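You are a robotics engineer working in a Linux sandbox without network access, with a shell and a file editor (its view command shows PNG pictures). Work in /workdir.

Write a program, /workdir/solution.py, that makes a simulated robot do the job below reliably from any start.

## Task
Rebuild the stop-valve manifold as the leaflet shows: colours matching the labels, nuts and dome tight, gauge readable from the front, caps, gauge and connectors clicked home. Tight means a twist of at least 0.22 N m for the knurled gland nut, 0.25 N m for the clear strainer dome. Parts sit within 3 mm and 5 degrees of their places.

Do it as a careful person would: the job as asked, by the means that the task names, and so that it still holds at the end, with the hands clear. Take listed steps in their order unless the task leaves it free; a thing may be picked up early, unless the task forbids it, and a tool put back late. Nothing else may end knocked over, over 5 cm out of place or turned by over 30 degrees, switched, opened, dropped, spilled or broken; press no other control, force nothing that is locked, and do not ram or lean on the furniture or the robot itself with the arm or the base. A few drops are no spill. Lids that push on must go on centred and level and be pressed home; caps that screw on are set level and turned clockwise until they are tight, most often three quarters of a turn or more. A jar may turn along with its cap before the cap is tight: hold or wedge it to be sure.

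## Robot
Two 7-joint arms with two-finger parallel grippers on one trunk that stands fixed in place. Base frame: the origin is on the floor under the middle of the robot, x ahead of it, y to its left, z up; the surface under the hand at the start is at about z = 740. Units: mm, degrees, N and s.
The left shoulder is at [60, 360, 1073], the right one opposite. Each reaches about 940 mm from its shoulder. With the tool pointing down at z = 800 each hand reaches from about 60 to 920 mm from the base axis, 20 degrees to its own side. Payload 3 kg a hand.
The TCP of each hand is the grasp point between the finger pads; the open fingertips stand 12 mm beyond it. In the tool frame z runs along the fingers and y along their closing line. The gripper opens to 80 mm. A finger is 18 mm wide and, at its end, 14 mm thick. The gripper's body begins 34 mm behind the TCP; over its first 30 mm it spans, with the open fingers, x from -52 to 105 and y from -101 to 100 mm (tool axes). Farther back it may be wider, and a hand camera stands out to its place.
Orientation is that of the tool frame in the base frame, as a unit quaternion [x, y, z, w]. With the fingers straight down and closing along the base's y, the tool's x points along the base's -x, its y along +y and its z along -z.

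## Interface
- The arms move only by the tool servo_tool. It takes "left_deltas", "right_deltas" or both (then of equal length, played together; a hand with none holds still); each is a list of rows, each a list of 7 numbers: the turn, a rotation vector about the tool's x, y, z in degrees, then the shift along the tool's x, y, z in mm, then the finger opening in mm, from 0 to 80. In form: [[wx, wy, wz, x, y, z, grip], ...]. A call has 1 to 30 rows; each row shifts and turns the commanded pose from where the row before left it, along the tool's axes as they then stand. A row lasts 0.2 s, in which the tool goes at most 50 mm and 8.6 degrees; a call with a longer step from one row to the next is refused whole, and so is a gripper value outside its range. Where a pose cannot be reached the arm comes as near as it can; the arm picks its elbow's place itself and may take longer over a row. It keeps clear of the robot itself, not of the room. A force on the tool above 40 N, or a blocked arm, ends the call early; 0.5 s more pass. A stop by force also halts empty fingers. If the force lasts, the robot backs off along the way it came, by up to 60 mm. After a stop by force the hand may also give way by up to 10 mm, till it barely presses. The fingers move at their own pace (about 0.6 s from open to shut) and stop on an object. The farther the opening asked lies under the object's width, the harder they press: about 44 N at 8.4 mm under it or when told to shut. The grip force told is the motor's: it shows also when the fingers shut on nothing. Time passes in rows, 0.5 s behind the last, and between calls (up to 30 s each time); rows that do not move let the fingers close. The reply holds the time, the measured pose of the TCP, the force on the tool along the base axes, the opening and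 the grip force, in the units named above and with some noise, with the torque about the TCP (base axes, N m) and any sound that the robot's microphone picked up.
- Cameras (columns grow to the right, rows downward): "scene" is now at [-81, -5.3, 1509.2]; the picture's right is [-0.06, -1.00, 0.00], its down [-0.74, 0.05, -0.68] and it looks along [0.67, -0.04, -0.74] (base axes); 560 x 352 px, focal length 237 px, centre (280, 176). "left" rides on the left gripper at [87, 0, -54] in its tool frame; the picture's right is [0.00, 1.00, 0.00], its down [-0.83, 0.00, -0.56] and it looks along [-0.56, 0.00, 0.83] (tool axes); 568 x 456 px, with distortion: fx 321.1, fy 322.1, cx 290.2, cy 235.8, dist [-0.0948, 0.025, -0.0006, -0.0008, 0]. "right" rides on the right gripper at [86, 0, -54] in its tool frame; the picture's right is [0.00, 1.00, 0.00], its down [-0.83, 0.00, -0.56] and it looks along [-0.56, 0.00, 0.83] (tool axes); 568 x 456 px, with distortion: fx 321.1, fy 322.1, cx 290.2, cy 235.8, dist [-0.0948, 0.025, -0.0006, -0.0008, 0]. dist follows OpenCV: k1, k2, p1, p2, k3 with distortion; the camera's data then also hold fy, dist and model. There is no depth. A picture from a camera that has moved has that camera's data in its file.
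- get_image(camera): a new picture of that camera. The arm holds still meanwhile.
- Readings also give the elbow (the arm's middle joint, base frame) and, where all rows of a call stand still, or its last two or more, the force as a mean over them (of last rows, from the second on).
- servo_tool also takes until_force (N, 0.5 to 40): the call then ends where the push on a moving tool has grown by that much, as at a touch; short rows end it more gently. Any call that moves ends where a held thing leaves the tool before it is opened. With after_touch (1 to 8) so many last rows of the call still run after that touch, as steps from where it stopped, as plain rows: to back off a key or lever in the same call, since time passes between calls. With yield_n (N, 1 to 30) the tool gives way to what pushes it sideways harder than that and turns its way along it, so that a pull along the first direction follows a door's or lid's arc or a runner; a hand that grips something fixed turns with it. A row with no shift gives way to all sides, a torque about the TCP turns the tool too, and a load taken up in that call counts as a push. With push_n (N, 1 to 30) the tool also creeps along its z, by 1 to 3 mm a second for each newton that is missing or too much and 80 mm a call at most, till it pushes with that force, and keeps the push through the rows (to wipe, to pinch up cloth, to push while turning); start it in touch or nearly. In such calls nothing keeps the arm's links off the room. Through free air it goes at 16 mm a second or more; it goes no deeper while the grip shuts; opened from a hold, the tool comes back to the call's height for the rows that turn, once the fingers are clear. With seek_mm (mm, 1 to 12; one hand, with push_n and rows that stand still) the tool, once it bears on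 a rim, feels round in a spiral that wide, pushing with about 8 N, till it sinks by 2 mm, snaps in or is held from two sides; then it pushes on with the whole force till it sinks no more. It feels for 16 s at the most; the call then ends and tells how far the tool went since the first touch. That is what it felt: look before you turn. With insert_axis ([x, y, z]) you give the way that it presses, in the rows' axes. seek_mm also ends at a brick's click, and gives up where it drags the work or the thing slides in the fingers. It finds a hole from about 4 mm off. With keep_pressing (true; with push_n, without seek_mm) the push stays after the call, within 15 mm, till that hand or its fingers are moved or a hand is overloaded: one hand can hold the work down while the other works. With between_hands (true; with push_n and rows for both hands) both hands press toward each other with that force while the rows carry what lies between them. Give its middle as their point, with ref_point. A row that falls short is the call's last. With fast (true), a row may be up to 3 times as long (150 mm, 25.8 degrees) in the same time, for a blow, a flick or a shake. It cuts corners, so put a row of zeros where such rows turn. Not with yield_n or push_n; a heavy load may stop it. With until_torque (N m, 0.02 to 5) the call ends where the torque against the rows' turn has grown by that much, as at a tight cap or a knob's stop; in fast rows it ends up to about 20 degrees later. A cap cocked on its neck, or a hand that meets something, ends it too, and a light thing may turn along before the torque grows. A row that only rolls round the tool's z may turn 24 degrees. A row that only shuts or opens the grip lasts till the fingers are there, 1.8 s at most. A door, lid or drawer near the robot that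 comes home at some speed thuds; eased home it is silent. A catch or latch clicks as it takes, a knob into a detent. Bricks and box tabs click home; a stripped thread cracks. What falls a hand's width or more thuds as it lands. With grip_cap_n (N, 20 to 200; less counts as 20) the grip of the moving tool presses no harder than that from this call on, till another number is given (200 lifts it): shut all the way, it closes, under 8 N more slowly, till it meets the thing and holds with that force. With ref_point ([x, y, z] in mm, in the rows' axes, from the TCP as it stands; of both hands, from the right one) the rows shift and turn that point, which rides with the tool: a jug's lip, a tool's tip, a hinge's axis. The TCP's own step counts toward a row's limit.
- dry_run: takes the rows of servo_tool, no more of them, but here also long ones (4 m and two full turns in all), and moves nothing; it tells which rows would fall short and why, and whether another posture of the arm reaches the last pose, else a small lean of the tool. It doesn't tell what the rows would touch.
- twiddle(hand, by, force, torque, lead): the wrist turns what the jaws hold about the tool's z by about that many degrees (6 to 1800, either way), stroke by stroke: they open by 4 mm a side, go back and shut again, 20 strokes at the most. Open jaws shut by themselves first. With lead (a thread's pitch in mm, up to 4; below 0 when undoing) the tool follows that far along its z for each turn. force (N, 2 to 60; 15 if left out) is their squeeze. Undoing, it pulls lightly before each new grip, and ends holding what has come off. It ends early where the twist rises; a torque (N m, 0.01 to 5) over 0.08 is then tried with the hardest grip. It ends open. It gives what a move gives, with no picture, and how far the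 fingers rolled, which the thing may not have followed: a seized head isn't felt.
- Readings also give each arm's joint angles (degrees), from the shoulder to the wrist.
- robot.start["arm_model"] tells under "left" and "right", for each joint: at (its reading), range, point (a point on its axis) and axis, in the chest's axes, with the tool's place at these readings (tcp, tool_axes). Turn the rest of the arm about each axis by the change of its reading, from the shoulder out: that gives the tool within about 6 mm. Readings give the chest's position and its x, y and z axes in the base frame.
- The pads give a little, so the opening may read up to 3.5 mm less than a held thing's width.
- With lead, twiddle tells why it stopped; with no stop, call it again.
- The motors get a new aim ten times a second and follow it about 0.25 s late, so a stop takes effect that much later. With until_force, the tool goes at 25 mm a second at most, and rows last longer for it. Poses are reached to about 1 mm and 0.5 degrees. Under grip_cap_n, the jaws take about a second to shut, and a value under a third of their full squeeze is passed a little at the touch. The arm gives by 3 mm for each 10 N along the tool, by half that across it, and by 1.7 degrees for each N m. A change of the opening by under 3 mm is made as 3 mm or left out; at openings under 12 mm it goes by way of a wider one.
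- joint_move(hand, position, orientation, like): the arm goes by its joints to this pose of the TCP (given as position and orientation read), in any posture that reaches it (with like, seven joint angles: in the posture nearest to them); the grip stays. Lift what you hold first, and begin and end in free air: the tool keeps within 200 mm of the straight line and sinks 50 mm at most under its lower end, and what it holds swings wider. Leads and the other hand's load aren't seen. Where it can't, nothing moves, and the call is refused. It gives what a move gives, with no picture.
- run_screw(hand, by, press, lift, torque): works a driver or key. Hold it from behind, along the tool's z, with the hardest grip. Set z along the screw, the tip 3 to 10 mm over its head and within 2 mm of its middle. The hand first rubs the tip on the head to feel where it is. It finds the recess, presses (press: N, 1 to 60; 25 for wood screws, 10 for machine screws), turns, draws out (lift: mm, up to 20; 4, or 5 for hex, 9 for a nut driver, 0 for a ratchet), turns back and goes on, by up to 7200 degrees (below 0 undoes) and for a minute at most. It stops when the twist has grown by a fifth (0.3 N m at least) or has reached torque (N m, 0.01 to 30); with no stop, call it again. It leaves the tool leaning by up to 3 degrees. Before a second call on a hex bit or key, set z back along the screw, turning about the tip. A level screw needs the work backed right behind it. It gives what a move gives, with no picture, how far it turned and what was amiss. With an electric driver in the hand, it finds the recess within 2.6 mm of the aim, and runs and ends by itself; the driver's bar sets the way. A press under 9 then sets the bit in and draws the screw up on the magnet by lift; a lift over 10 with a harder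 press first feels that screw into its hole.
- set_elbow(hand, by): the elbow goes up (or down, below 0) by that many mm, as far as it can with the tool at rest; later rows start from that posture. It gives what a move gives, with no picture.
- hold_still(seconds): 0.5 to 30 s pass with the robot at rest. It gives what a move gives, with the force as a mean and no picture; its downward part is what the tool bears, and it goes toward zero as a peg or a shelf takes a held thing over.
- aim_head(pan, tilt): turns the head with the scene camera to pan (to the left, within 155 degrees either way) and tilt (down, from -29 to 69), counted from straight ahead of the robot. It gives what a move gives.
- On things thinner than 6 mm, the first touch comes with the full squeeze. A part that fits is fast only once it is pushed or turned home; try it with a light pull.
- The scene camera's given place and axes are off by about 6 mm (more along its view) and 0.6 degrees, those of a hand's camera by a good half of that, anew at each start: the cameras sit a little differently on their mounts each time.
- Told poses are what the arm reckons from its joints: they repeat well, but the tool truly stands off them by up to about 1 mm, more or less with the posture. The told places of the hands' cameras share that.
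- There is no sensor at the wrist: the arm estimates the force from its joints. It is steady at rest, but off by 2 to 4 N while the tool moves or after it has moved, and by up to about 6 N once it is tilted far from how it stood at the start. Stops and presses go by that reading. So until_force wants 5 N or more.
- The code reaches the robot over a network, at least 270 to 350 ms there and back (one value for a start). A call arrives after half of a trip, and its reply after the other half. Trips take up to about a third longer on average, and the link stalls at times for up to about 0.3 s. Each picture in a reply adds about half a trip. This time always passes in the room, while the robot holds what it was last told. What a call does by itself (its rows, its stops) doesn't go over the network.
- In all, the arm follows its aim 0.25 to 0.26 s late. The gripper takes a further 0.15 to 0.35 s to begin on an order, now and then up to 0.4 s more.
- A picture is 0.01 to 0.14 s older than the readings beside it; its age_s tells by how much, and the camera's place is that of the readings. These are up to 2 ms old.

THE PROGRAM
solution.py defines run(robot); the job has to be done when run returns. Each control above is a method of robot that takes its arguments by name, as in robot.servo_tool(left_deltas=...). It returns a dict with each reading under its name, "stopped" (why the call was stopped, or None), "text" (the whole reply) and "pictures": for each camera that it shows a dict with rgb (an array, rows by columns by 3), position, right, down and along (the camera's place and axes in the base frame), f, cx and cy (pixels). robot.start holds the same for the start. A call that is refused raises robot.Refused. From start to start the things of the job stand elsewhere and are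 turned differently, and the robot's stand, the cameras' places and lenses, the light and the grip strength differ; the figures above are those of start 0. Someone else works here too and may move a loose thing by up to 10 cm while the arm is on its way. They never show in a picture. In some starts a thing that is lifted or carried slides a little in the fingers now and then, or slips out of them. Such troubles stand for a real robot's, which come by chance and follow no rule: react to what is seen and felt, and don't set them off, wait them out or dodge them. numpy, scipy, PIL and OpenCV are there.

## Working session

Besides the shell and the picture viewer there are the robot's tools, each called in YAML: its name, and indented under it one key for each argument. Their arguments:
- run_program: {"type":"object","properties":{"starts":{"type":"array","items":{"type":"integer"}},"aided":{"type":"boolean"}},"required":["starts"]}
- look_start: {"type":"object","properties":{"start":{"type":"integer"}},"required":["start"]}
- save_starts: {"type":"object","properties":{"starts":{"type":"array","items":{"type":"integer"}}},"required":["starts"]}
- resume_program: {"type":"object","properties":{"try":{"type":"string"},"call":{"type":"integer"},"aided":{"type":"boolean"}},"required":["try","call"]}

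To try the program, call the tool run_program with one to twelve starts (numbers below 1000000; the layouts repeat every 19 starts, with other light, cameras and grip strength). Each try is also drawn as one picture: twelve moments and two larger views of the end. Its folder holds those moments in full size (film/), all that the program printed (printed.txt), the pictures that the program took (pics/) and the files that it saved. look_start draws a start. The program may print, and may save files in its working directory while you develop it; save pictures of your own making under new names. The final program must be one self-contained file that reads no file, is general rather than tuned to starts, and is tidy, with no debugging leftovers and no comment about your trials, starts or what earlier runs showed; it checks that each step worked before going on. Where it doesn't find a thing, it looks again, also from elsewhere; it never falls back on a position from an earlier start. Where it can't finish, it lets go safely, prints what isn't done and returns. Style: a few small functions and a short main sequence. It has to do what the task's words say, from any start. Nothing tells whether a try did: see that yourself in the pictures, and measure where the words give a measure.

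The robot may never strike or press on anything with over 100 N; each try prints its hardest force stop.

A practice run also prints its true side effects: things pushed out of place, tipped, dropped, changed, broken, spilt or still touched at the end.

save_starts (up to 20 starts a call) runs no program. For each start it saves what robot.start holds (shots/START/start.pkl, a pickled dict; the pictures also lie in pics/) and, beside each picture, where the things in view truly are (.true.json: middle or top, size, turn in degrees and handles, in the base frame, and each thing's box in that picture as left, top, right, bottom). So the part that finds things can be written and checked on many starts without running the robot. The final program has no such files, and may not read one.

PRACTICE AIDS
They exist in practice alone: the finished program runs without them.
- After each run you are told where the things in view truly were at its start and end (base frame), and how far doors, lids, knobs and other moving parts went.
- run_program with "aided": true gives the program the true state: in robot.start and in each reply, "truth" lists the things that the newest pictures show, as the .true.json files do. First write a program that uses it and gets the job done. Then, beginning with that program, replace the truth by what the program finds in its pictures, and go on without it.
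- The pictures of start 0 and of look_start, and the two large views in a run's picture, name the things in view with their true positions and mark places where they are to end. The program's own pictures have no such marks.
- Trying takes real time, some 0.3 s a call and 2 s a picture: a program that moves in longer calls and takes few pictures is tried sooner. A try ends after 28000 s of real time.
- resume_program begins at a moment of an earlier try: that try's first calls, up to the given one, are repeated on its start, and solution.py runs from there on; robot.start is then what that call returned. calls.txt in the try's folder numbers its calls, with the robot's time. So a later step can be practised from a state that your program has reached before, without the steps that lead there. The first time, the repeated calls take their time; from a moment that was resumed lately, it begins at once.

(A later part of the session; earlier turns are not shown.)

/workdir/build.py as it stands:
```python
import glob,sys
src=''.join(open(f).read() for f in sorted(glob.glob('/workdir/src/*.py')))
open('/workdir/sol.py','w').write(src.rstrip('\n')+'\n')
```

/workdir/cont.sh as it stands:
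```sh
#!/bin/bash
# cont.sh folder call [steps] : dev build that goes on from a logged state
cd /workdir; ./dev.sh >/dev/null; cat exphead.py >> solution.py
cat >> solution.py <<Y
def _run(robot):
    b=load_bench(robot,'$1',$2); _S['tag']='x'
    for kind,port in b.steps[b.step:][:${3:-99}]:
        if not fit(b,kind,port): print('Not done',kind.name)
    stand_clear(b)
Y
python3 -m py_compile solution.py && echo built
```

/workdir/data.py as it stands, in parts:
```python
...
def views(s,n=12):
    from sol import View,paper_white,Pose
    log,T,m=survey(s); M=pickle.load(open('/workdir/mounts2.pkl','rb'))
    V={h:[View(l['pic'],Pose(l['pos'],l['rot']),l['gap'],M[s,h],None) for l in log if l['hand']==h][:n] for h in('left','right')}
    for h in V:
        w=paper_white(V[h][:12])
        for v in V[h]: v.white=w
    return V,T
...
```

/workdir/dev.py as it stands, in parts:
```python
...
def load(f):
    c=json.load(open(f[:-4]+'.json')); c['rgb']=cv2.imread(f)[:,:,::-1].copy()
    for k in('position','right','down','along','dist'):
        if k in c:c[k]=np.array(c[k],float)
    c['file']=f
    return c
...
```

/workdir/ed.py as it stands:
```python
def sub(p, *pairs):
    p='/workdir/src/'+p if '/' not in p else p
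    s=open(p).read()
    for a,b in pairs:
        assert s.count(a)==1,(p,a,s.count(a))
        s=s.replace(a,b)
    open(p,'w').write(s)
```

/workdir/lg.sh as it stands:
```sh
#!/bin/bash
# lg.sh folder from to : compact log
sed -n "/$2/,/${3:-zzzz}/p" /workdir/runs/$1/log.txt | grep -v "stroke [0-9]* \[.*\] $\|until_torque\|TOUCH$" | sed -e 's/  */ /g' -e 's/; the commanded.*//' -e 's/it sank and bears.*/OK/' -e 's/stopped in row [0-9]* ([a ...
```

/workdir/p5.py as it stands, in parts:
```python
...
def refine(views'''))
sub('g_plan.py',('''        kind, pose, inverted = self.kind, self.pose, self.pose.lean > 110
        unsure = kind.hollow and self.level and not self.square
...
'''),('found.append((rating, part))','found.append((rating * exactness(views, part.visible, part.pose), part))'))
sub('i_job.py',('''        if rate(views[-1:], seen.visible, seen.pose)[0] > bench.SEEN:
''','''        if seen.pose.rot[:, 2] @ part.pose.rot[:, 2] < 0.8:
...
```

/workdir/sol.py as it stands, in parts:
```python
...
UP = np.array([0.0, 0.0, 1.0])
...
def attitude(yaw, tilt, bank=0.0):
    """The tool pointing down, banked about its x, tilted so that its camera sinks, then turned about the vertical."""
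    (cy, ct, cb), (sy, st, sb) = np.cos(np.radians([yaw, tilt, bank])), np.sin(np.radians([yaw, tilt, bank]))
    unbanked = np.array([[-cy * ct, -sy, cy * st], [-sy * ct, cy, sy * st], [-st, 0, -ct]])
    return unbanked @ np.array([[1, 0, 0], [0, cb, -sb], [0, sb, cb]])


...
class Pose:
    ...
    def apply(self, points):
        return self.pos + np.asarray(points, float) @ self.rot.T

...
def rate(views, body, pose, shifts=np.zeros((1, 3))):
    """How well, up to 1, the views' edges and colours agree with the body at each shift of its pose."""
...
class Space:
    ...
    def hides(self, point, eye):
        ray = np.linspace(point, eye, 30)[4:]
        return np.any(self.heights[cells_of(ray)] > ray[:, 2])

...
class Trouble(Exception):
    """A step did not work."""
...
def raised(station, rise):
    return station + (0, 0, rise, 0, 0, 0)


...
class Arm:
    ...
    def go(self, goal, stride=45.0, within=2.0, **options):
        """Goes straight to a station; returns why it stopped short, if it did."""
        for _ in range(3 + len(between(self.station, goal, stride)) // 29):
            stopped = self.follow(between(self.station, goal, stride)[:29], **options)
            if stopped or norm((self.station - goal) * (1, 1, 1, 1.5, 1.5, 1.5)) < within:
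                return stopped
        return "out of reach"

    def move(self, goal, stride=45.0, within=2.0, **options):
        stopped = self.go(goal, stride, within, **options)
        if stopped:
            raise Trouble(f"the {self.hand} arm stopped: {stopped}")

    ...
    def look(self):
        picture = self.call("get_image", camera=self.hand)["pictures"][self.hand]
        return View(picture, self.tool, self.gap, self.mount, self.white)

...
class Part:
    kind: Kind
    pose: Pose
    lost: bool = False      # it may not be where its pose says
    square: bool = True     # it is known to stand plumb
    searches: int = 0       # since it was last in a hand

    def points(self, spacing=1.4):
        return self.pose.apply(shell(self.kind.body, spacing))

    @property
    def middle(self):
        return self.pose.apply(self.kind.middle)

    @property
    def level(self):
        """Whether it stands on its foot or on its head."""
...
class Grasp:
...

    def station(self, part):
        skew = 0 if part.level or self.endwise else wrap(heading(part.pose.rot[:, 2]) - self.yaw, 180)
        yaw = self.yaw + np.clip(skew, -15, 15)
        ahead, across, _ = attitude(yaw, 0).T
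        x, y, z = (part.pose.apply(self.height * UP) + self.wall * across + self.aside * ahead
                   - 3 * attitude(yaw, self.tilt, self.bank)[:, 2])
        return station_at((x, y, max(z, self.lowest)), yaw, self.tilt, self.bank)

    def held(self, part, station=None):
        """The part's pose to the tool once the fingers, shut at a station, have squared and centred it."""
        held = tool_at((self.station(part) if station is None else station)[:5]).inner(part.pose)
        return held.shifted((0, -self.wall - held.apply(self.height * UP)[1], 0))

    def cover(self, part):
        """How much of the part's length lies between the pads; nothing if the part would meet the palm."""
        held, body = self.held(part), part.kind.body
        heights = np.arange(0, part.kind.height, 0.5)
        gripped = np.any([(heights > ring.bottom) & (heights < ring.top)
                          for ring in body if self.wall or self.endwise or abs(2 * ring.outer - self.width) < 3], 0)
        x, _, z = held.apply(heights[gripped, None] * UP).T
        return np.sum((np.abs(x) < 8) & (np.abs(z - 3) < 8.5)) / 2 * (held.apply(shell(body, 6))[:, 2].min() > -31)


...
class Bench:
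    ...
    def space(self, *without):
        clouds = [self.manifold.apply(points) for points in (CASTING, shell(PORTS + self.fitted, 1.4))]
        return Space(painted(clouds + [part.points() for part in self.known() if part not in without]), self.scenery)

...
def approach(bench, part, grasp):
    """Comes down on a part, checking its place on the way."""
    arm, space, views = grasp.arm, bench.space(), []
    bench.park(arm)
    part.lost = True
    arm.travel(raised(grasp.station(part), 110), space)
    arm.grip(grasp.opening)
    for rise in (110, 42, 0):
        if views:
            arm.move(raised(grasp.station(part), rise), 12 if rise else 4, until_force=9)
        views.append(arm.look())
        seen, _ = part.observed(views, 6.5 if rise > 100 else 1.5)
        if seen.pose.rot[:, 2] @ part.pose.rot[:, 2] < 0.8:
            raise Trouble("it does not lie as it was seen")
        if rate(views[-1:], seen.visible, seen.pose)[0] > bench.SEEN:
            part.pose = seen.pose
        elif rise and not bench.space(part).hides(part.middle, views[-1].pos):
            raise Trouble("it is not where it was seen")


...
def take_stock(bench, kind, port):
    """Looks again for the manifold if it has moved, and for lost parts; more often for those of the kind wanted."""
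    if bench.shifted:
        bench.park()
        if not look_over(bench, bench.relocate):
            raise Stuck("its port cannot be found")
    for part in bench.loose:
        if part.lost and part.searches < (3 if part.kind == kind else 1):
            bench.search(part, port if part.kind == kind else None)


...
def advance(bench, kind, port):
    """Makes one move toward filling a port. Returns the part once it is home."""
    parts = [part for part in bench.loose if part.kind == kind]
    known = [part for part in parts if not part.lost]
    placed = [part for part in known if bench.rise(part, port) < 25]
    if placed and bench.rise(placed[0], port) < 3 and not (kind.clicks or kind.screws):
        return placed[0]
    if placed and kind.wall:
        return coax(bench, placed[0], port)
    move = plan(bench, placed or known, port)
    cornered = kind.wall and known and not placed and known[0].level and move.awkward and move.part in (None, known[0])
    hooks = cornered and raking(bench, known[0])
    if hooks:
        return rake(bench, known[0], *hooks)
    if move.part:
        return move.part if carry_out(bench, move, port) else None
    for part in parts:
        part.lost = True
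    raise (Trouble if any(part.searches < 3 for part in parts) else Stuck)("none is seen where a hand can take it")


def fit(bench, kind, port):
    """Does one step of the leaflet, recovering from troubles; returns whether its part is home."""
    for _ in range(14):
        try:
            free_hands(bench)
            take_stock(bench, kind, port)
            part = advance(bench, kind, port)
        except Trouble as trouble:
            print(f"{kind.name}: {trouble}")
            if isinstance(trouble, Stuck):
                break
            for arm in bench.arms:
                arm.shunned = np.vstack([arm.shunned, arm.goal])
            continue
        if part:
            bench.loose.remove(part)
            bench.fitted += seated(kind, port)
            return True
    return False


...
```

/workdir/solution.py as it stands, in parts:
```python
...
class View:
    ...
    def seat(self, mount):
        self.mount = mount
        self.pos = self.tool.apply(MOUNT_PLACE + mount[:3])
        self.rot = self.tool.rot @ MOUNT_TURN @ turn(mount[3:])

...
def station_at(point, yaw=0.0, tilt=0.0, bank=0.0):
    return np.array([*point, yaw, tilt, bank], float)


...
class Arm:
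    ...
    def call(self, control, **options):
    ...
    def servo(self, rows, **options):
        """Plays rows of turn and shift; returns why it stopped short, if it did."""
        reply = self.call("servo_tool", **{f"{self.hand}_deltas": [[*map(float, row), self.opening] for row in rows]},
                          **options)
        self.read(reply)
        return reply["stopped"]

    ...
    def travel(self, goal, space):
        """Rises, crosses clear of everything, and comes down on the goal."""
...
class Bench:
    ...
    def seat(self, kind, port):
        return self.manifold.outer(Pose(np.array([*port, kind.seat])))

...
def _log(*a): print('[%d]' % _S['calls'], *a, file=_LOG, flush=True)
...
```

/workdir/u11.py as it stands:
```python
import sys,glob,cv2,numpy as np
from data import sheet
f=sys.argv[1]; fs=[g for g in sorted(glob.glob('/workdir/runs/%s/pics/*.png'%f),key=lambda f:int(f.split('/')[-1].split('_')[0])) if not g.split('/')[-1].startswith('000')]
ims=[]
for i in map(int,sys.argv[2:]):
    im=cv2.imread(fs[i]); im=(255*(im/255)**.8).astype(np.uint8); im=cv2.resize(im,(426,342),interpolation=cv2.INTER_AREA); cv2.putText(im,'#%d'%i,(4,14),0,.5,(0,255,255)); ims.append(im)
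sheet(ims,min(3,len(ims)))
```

```bash
cd /workdir; sed -n 173,220p runs/076_start316/log.txt | cut -c1-220; python3 u11.py 076_start316 $(grep -o "seen #[0-9]*" runs/076_start316/log.txt | tail -6 | tr -d 'sen# ' | tr '\n' ' '); cat u17.py
```

```text
[421] PLAN dome (0, 130) [743.3 232.9 740. ] lean 0 left yaw -45 tilt 0 h 40 c1  t=840 cpu 0s J3 [-1, 44]
[424]   seen #102 [742.9 233.2 740. ] lean 0 spin 0 rate 0.34 last 0.34 
[426]   seen #103 [743.  233.5 740. ] lean 0 spin 0 rate 0.36 last 0.37 
[428]   seen #104 [743.  233.6 740. ] lean 0 spin 0 rate 0.36 last 0.35 
[429]   held [-0.3  0.  42.9] [0.2 0. ] gap 46.4 J [8, 48, 2, 90, -3, 42, -33]
[430]     servo_tool {} [742.3 232.8 898.9] F [ 2.6  1.1 -0.4] gap 30.8 stopped in row 6 (left hand): the held thing left the tool; the commanded pose is now the measured one
[430] PRINT dome: it slipped out of the fingers
[431] SEARCH dome [742.4 232.7 882.5]
[442]    cands 0.32 [751. 244. 766.] L4; 0.24 [749. 244. 767.] L180; 0.18 [751. 249. 767.] L86; 0.16 [759. 246. 767.] L84; 0.15 [751. 248. 767.] L85;
[442] FOUND [750.7 244.2 766.2] lean 4  #109
[442]    truth []
[442] PLAN dome (0, 130) [749.1 243.7 739.8] lean 4 left yaw -15 tilt 0 h 40 c2  t=878 cpu 1s J3 [28, 44]
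[445]   seen #110 [752.1 244.4 739.7] lean 0 spin 0 rate 0.34 last 0.34 
[447]   seen #111 [751.8 244.4 739.7] lean 0 spin 1 rate 0.39 last 0.41 
[449]   seen #112 [751.8 244.4 739.7] lean 0 spin 1 rate 0.42 last 0.45 
[450]   held [-0.6  0.  43.8] [-0.1 -0. ] gap 46.4 J [10, 49, -1, 89, 1, 42, -6]
[451]     servo_tool {} [751.9 245.1 883.7] F [ 1.6  1.1 -0.1] gap 0.0 stopped in row 5 (left hand): the held thing left the tool; the commanded pose is now the measured one
[451] PRINT dome: it slipped out of the fingers
[451] SEARCH dome [752.5 244.9 866.4]
[462]    cands 0.22 [775. 291. 766.] L93; 0.14 [772. 291. 767.] L83; 0.14 [775. 290. 766.] L89; 0.13 [779. 297. 766.] L5; 0.13 [770. 304. 767.] L83;
[462] FOUND [775.2 291.5 765.9] lean 93  #117
[462]    truth []
[462] PLAN dome (0, 130) [789.3 313.9 767.2] lean 93 left yaw -122 tilt -55 BANK h 29 c26 STAGE t=935 cpu 2s J3 [28, 44]
[465]   seen #118 [790.  313.5 767.7] lean 94 spin 57 rate 0.12 last 0.12 
[465] PRINT dome: it is not where it was seen
[465] SEARCH dome [775.2 291.5 765.9]
[478]    cands 0.32 [775. 290. 767.] L80; 0.32 [775. 290. 767.] L83; 0.18 [773. 289. 774.] L92; 0.17 [774. 290. 766.] L89; 0.11 [770. 304. 767.] L85;
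[478] FOUND [774.6 289.9 767.2] lean 80  #123
[478]    truth []
[478] PLAN dome (0, 130) [761.8 267.1 762.7] lean 80 left yaw -119 tilt 20 h 40 c35 STAGE t=984 cpu 2s J3 [-8, 44]
[481]   seen #124 [761.  266.1 763.9] lean 84 spin 52 rate 0.50 last 0.50 
[483]   seen #125 [760.3 265.9 762.8] lean 80 spin 54 rate 0.41 last 0.31 
[484]     servo_tool {'until_force': 9} [780.7 300.4 782.6] F [0.8 0.  3.1] gap 58.8 stopped in row 11 (left hand): TOUCH
[484] PRINT dome: the left arm stopped: stopped in row 11 (left hand): the force on the tool changed by as much as was asked; the commanded pose now lies on the row's line, as far along as the tool got
[484] SEARCH dome [773.  288.7 767.2]
[498]    cands 0.30 [774. 290. 767.] L81; 0.30 [774. 290. 767.] L81; 0.21 [773. 289. 774.] L93; 0.17 [774. 290. 766.] L89; 0.11 [773. 290. 775.] L177;
[498] FOUND [774.2 289.7 767.1] lean 81  #130
[498]    truth []
[498] PLAN dome (0, 130) [761.3 266.9 762.8] lean 81 left yaw -119 tilt 30 h 29 c40 STAGE t=1042 cpu 2s J3 [-4, 44]
[501]   seen #131 [761.2 266.2 764. ] lean 84 spin 50 rate 0.46 last 0.46 
[503]   seen #132 [761.  266.1 764.3] lean 85 spin 46 rate 0.35 last 0.16 
[503] PRINT dome: it is not where it was seen
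[503] PLAN none 0
[503] PRINT dome: none is seen where a hand can take it
[503] PRINT Not done: dome
[503] PLAN gauge (0, 63) [ 748.6 -166.9  746.1] lean 0 right yaw -45 tilt 5 h 36 c8  t=1070 cpu 2s J3 [34, 44]
[508]   seen #133 [ 748.2 -167.   746.1] lean 0 spin 0 rate 0.47 last 0.47 
[510]   seen #134 [ 748.1 -167.3  746.8] lean 0 spin 0 rate 0.53 last 0.53 
from u7 import *
import sys
for f,call in (('068_start304',446),('059_start209',438)):
    try: b=bench_state(f,call)
    except Exception as e: continue
    part=[p for p in b.loose if p.kind==STRAINER][0]; part.pose=Pose(np.array([948.3,303.6,740.])); sp=b.space(part); arm=b.arms[0]
    R=[]
    for tilt in range(-60,41,5):
        for bank in (0,-18,18):
            for c,g in grasps(arm,part,tilt,bank,sp):
                st=g.station(part); tool=tool_at(st); last,wrist,fore=arm.limb(tool); back=unit(fore+.21*UP)
                hp=tool.apply(hand_points(g.opening)); d=sp.heights[cells_of(hp)]-hp[:,2]
                R.append((c,'h%d '%g.height+'c%.1f yaw %.0f tilt %d bank %d aside %d z %.0f slack %.0f straight %.0f crowd %s depth %.0f cover %.0f'%(c,g.yaw,tilt,bank,g.aside,st[2],arm.slack(st),np.degrees(np.arccos(-back@tool.rot[:,2])),[round(float(sp.crowding(x)),1) for x in arm.clouds(st,g.opening)],d.max(),g.cover(part))))
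    print(f); print('\n'.join(r for _,r in sorted(R)[:7]))
```

View /workdir/pics/m1.png

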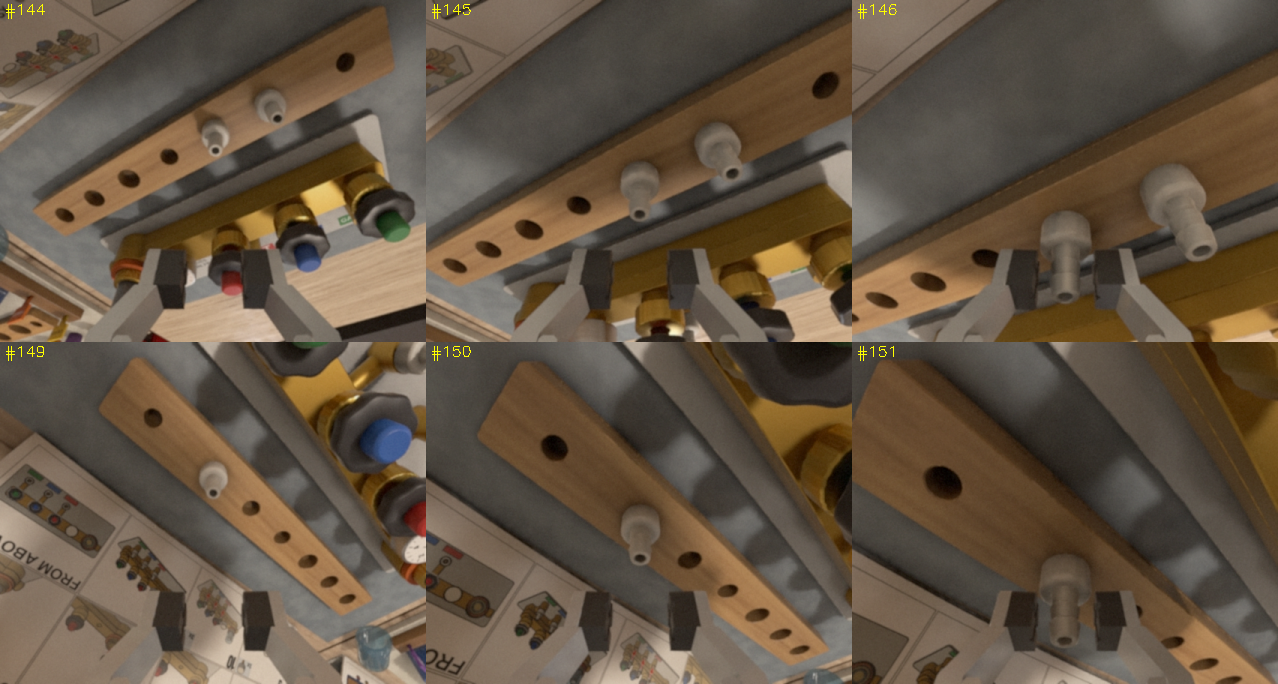

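```bash
cd /workdir; python3 u11.py 076_start316 118 121 124 125 131 132
```

```text
(no output)
```

View /workdir/pics/m1.png

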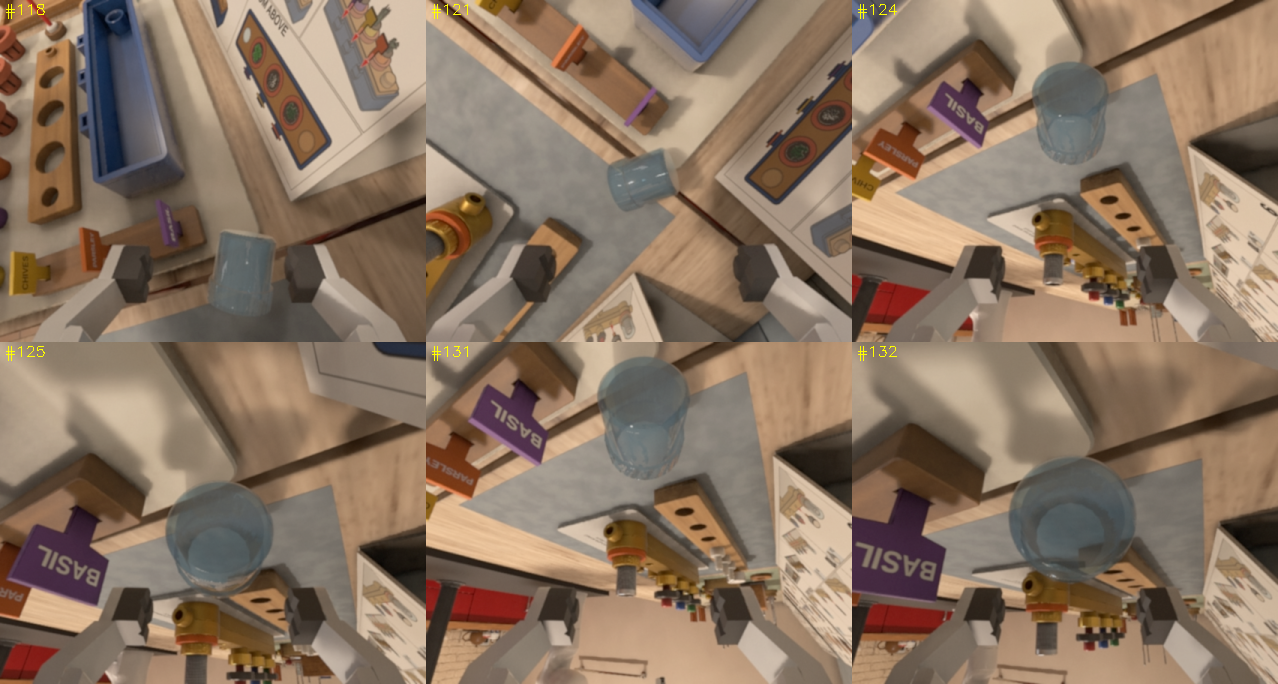

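```bash
cd /workdir; cp -r src src_076; python3 - <<'E'
from ed import sub
sub('i_job.py',
('''    for rise in (110, 42, 0):
        if views:
            arm.move(raised(grasp.station(part), rise), 12 if rise else 4, until_force=9)
        views.append(arm.look())
''','''    for rise, least in ((110, 0.75), (42, 0.4), (0, 0)):
        goal = raised(grasp.station(part), rise)
        if views and arm.go(goal, 12 if rise else 4, until_force=9):
            if rise or arm.station[2] - goal[2] > part.kind.height / 4:
                raise Trouble("the hand cannot come down on it")
            arm.go(raised(arm.station, 1.5))
        views.append(arm.look())
'''),
('''        if rate(views[-1:], seen.visible, seen.pose)[0] > bench.SEEN:
            part.pose = seen.pose
        elif rise and not bench.space(part).hides(part.middle, views[-1].pos):
''','''        sureness = rate(views[-1:], seen.visible, seen.pose)[0] / bench.SEEN
        if sureness > max(least, 0.75 if rise else 1):
            part.pose = seen.pose
        elif sureness < least and not bench.space(part).hides(part.middle, views[-1].pos):
'''),
('part.searches < (3 if part.kind == kind else 1)','part.searches < (part.SEARCHES if part.kind == kind else 1)'),
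('''    raise (Trouble if any(part.searches < 3 for part in parts) else Stuck)("none is seen where a hand can take it")
''','''    hopeful = any(part.searches < part.SEARCHES for part in parts)
    raise (Trouble if hopeful else Stuck)("none is seen where a hand can take it")
'''),
('for _ in range(14):','for _ in range(22):'))
sub('g_plan.py',
('''    searches: int = 0       # since it was last in a hand
''','''    searches: int = 0       # since it was last in a hand

    SEARCHES = 6
'''),
('''    def station(self, part):
        skew''','''    def above(self, part):
        """How far the pads are above the axis, so as not to enter the hole in a part that they take by its ends."""
        return self.endwise * max(0, part.kind.body[0].inner - 4)

    def station(self, part):
        skew'''),
('''self.aside * ahead
                   - 3 * attitude''','''self.aside * ahead
                   + self.above(part) * UP - 3 * attitude'''),
('''        x, _, z = held.apply(heights[gripped, None] * UP).T
''','''        x, _, z = (held.apply(heights[gripped, None] * UP) + self.above(part) * attitude(0, self.tilt)[2]).T
'''))
E
sed -i 's/if sureness > max(least, 0.75 if rise else 1):/if sureness > (0.75 if rise else 1):/' src/i_job.py; python3 build.py; awk 'length>120' sol.py; cat u7.py | head -40; cat dev.sh; grep -n "approach\|def _" harness.py 2>/dev/null | head -40
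```

```text
from t56 import *
class FakeRobot:
    start={}
    for h,s in (('left',1),('right',-1)): start.update({h+'_position':[380,540*s,1060],h+'_orientation':[0,1,0,0],h+'_finger_gap':80,h+'_joint angles':[0]*7})
def bench_state(folder,call):
    S=pickle.load(open('runs/%s/states.pkl'%folder,'rb')); D=S[max(c for c in S if c<=call)]; b=Bench(FakeRobot)
    b.loose=[Part(kind_named(n),Pose(p,q),l,sq) for n,p,q,l,sq,_ in D['loose']]; b.fitted=tuple(Ring(*x) for x in D['fitted']); b.manifold=Pose(*D['manifold'])
    sc,bare=pickle.load(open('runs/%s/scenery.pkl'%folder,'rb')); b.scenery=sc.astype(np.float32); b.bare=np.unpackbits(bare)[:sc.size].reshape(sc.shape)>0
    b.steps=[(kind_named(n),p) for n,p in D['steps']]; b.step=D['step']; return b
def lay(part,p,yaw,lean=90):
    rot=turn([0,0,yaw])@turn([0,lean,0]); part.pose=Pose(np.array(p)-rot@part.kind.middle,rot); part.lost=False; part.square=False
def show(m):
    if not m.part: return 'NONE'
    g=m.grasp; return '%s c%.0f %s yaw %.0f tilt %d bank %d h %.0f %s'%(m.part.kind.name,m.cost,g.arm.hand,g.yaw,g.tilt,g.bank,g.height,'ENDWISE'*g.endwise+' aside %d'%g.aside+' direct'*bool(m.direct))
if __name__=='__main__':
  for f,call,p,yaw,lean in (('060_start217',80,(756,57,750),-80,90),('060_start217',810,(754,-5,752),-75,90),('060_start215',1093,(750,219,753),-88,90),('060_start219',117,(878,-134,750),-88,90),('060_start217',706,(951,131,766.5),0,0),('060_start215',466,(610.7,-62,754.6),0,180)):
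    b=bench_state(f,call); kind,port=b.steps[b.step]; part=[q for q in b.loose if q.kind==kind and q.lost][0]; lay(part,p,yaw,lean); t=time.time()
    print(f,show(plan(b,[part],port)),'%.1fs'%(time.time()-t))
#!/bin/bash
cd /workdir; python3 build.py; python3 - <<'X'
h=open('harness.py').read().replace("exec(open('/workdir/hooks.py').read())\n",open('hooks.py').read())
open('solution.py','w').write(open('sol.py').read()+h)
X
python3 -m py_compile solution.py && echo built
7:def _log(*a): print('[%d]' % _S['calls'], *a, file=_LOG, flush=True)
8:def _ang(p): return np.array([np.degrees(np.arcsin(p.rot[0, 2])), np.degrees(np.arcsin(p.rot[1, 2]))])
10:    def __init__(self, robot): self._r = robot; self.start = robot.start; self.Refused = robot.Refused
11:    def __getattr__(self, name):
21:def _wrap(name, after=None, before=None, owner=None):
30:def _look(v, pre, arm):
34:def _ev(what, views, **k): _EV.append(dict(what=what, views=[getattr(v, 'number', -1) for v in views], **k))
35:def _truth(part):
```

```bash
cd /workdir; ./cont.sh 076_start316 462 1
```

```text
built
```

resume_program:
  try: "076_start316"
  call: 462

```text
start 316: the program ran to its end; ended at 1176 s after 96 calls; force stops 0; side effects: none; picture: runs/077_start316/film.png
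truly, at the start (base frame, mm): red valve cartridge middle [466.0, -100.0, 767.0], turned -101.0 degrees; black handwheel middle [480.0, -262.0, 746.0], turned -168.0 degrees; blue valve cartridge middle [789.0, 77.0, 767.0], turned 24.0 degrees; black handwheel middle [428.0, -22.0, 746.0], turned 63.0 degrees; green valve cartridge middle [676.0, -283.0, 767.0], turned 8.0 degrees; black handwheel middle [564.0, -283.0, 746.0], turned 117.0 degrees; orange sealing ring middle [734.0, -279.0, 744.0], turned -79.0 degrees; gauze strainer middle [859.0, 257.0, 768.0], turned -104.0 degrees; knurled gland nut middle [404.0, 124.0, 747.0], turned -51.0 degrees; red index cap middle [505.0, -26.0, 747.0], turned -68.0 degrees; white hose connector middle [748.0, -2.0, 771.0], turned -90.0 degrees; knurled gland nut middle [509.0, 190.0, 747.0], turned -105.0 degrees; blue index cap middle [483.0, 21.0, 747.0], turned 168.0 degrees; white hose connector middle [748.0, -52.0, 771.0], turned -90.0 degrees; knurled gland nut middle [597.0, 247.0, 747.0], turned -104.0 degrees; green index cap middle [517.0, 69.0, 747.0], turned 118.0 degrees
truly, at the end (base frame, mm): red valve cartridge middle [651.0, -12.0, 813.0], turned -86.0 degrees; black handwheel middle [650.0, -78.0, 826.0], turned -136.0 degrees; blue valve cartridge middle [650.0, -78.0, 813.0], turned 8.0 degrees; black handwheel middle [650.0, -12.0, 826.0], turned 44.0 degrees; green valve cartridge middle [650.0, -144.0, 813.0], turned 68.0 degrees; black handwheel middle [650.0, -144.0, 826.0], turned 135.0 degrees; orange sealing ring middle [651.0, 118.0, 790.0], turned -94.0 degrees; gauze strainer middle [652.0, 117.0, 814.0], turned -44.0 degrees; knurled gland nut middle [651.0, -12.0, 803.0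], turned -88.0 degrees; white hose connector middle [748.0, -2.0, 771.0], turned -90.0 degrees; knurled gland nut middle [650.0, -78.0, 803.0], turned -126.0 degrees; white hose connector middle [748.0, -52.0, 771.0], turned -90.0 degrees; knurled gland nut middle [650.0, -144.0, 803.0], turned 147.0 degrees; green index cap middle [650.0, -144.0, 839.0], turned 119.0 degrees; white hose connector middle [748.0, -102.0, 771.0], turned -90.0 degrees; clear strainer dome middle [651.0, 118.0, 821.0], turned -38.0 degrees
dome: it is not where it was seen
calls 96 clock 1175.9 real 155
```

```bash
cd /workdir; ./lg.sh 077_start316 "PLAN" 
```

```text
[9] PLAN dome (0, 130) [789.32 313.64 767.21] lean 93 left yaw -122 tilt -55 BANK h 29 c26 STAGE t=949 cpu 2s J3 [-9, 44]
[14] seen #5 [790.5 313.06 767.76] lean 94 spin 57 rate 0.15 last 0.15 
[16] seen #6 [788.89 314.34 767.65] lean 94 spin 57 rate 0.08 last 0.04 
[16] PRINT dome: it is not where it was seen
[16] SEARCH dome [777.64 289.98 765.76]
[30] cands 0.30 [775. 290. 767.] L81; 0.30 [775. 290. 767.] L81; 0.20 [773. 289. 774.] L92; 0.17 [774. 290. 766.] L88; 0.11 [771. 287. 766.] L7;
[30] FOUND [774.52 289.99 767.12] lean 81 #11
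[30] truth []
[30] PLAN dome (0, 130) [761.61 267.24 762.9 ] lean 81 left yaw -120 tilt 20 h 40 c35 STAGE t=1010 cpu 3s J3 [-8, 44]
[33] seen #12 [760.95 266.06 763.67] lean 83 spin 52 rate 0.49 last 0.49 
[35] seen #13 [760.16 266.15 762.42] lean 79 spin 54 rate 0.43 last 0.35 
[38] seen #14 [760.12 266.2 762.39] lean 79 spin 53 rate 0.38 last 0.15 
[39] held [-31.47 -0.12 33.08] [59.7 0.17] gap 46.0 J [-15, 63, 25, 67, -6, 63, -117]
[45] SET DOWN [391.01 -10.58 766.5 ] lean 0 lost False [396.8 -21.5 836.3 -60.18 -59.52 -0.16]
[45] PLAN dome (0, 130) [391.01 -10.58 740. ] lean 0 right yaw 45 tilt 0 h 40 c1 t=1064 cpu 1s J3 [16, 44]
[49] seen #15 [391.84 -12.8 740. ] lean 0 spin 119 rate 0.29 last 0.29 
[51] seen #16 [391.83 -12.87 740. ] lean 0 spin 119 rate 0.32 last 0.35 
[53] seen #17 [391.93 -12.89 740. ] lean 0 spin 119 rate 0.35 last 0.35 
[54] held [ 0.25 0. 42.7 ] [-0. 0.] gap 46.4 J [-62, -56, 115, 133, 77, 50, -48]
[59] inhand #19 r 0.31 
[59] port [651.38 117.06 740. ] moved [ 0.7 -0.85 -0.45] yaw -0.35 rate 0.50
[62] sink 6 short 5.6 side [-0.25 0.36] yaw 45 tilt -0.1
[87] stroke 138 [651.4 117.4 837.5] STOP
[92] stroke 6 [650.7 117.9 839.1] STOP
[96] untwist [-94.8, -58.8, 55.2, 147.2, 45.4, 80.3, -68.2] [-30.0, -31.6, 0.5, 151.4, 0.5, 60.2, -29.8]
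[96] PRINT calls 96 clock 1175.9 real 155
```

```bash
cd /workdir; cat harness.py | cut -c1-260; cat exp.sh
```

```text
# ======== development harness
import pickle as _pk, time as _time, traceback as _tb
np.set_printoptions(precision=1, suppress=True, linewidth=200)
_LOG = open('log.txt', 'w'); _VIEWS = []; _S = dict(tag='', truth=[], calls=0, clock=0)
def _log(*a): print('[%d]' % _S['calls'], *a, file=_LOG, flush=True)
def _ang(p): return np.array([np.degrees(np.arcsin(p.rot[0, 2])), np.degrees(np.arcsin(p.rot[1, 2]))])
class _Robot:
    def __init__(self, robot): self._r = robot; self.start = robot.start; self.Refused = robot.Refused
    def __getattr__(self, name):
        def f(**k):
            r = getattr(self._r, name)(**k); _S['calls'] += 1; _S['clock'] = r.get('clock', _S['clock'])
            if r.get('truth'): _S['truth'] = r['truth']
            extra = [l for l in r['text'].split('\n') if any(w in l for w in ('heard', 'stopped', 'rolled', 'first touch', 'seek', 'felt'))]
            if extra and name != 'dry_run':
                h = k.get('hand') or ('left' if 'left_deltas' in k else 'right')
                _log('   ', name, {a: b for a, b in k.items() if 'deltas' not in a and a != 'insert_axis'}, np.array(r[h + '_position']), 'F', np.array(r[h + '_force']), 'gap', r[h + '_finger_gap'], ' | '.join(extra).replace('the force on the tool changed by a
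            return r
        return f
def _wrap(name, after=None, before=None, owner=None):
    owner = owner or globals(); get = (lambda: owner[name]) if isinstance(owner, dict) else (lambda: getattr(owner, name)); f = get()
    def g(*a, **k):
        pre = before(*a, **k) if before else None
        r = f(*a, **k)
        if after: after(r, pre, *a, **k)
        return r
    if isinstance(owner, dict): owner[name] = g
    else: setattr(owner, name, g)
def _look(v, pre, arm):
    _VIEWS.append(dict(tag=_S['tag'], call=_S['calls'], hand=arm.hand, tool=(v.tool.pos, v.tool.rot), gap=v.gap, mount=arm.mount, white=arm.white, truth=_S['truth'], pic={k: x for k, x in v.picture.items() if k != 'rgb'}))
    v.number = len(_VIEWS) - 1
_EV = []
def _ev(what, views, **k): _EV.append(dict(what=what, views=[getattr(v, 'number', -1) for v in views], **k))
def _truth(part):
    c = [t for t in _S['truth'] if part.kind.name.split()[-1] in t['name']]
    if not c: return ''
    t = min(c, key=lambda t: norm(t['centre'][:2] - part.middle[:2])); return 'err %s' % (part.middle - t['centre'])
exec(open('/workdir/hooks.py').read())
_run = run
def run(robot):
    t = _time.time()
    try: _run(_Robot(robot))
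    except Exception: _log(_tb.format_exc()); print(_tb.format_exc()[-500:])
    _pk.dump(dict(views=_VIEWS, events=_EV), open('views.pkl', 'wb')); print('calls', _S['calls'], 'clock', _S['clock'], 'real', round(_time.time() - t))
#!/bin/bash
# exp.sh file.py : solution.py = sol.py + experiment
cd /workdir; python3 build.py; cat sol.py exphead.py $1 > solution.py; python3 -m py_compile solution.py && echo built
```

```bash
cd /workdir; cat > domedrop.py <<'E'


# ---- practice only: let the dome fall, tilted, several times
import os as _os
_RNG = np.random.default_rng(int.from_bytes(_os.urandom(4), 'little')); _N = dict(dome=3, strainer=1, gauge=1)
_insert0 = insert
def insert(bench, arm, port):
    name = arm.load.kind.name
    if _N.get(name, 0) > 0:
        _N[name] -= 1
        here = arm.station; to = bench.seat(arm.load.kind, port).pos; f = _RNG.choice([0, 0, _RNG.random() * 0.6])
        p = here[:3] + f * (to - here[:3]); p[2] = here[2] + _RNG.uniform(100, 150)
        arm.travel(station_at(p, here[3], here[4]), bench.space())
        arm.go(station_at(p, here[3], here[4] + _RNG.uniform(-18, 18), _RNG.uniform(-14, 14)), within=6)
        wide = min(80, arm.gap + 10); keep = arm.load
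        arm.call('servo_tool', **{arm.hand + '_deltas': [[0] * 6 + [wide]] * 3})
        _log('PRINT LET GO', name, arm.station)
        arm.servo([arm.STILL] * 4)
    return _insert0(bench, arm, port)
E
./dev.sh; cat domedrop.py >> solution.py; python3 -m py_compile solution.py
```

```text
built
```

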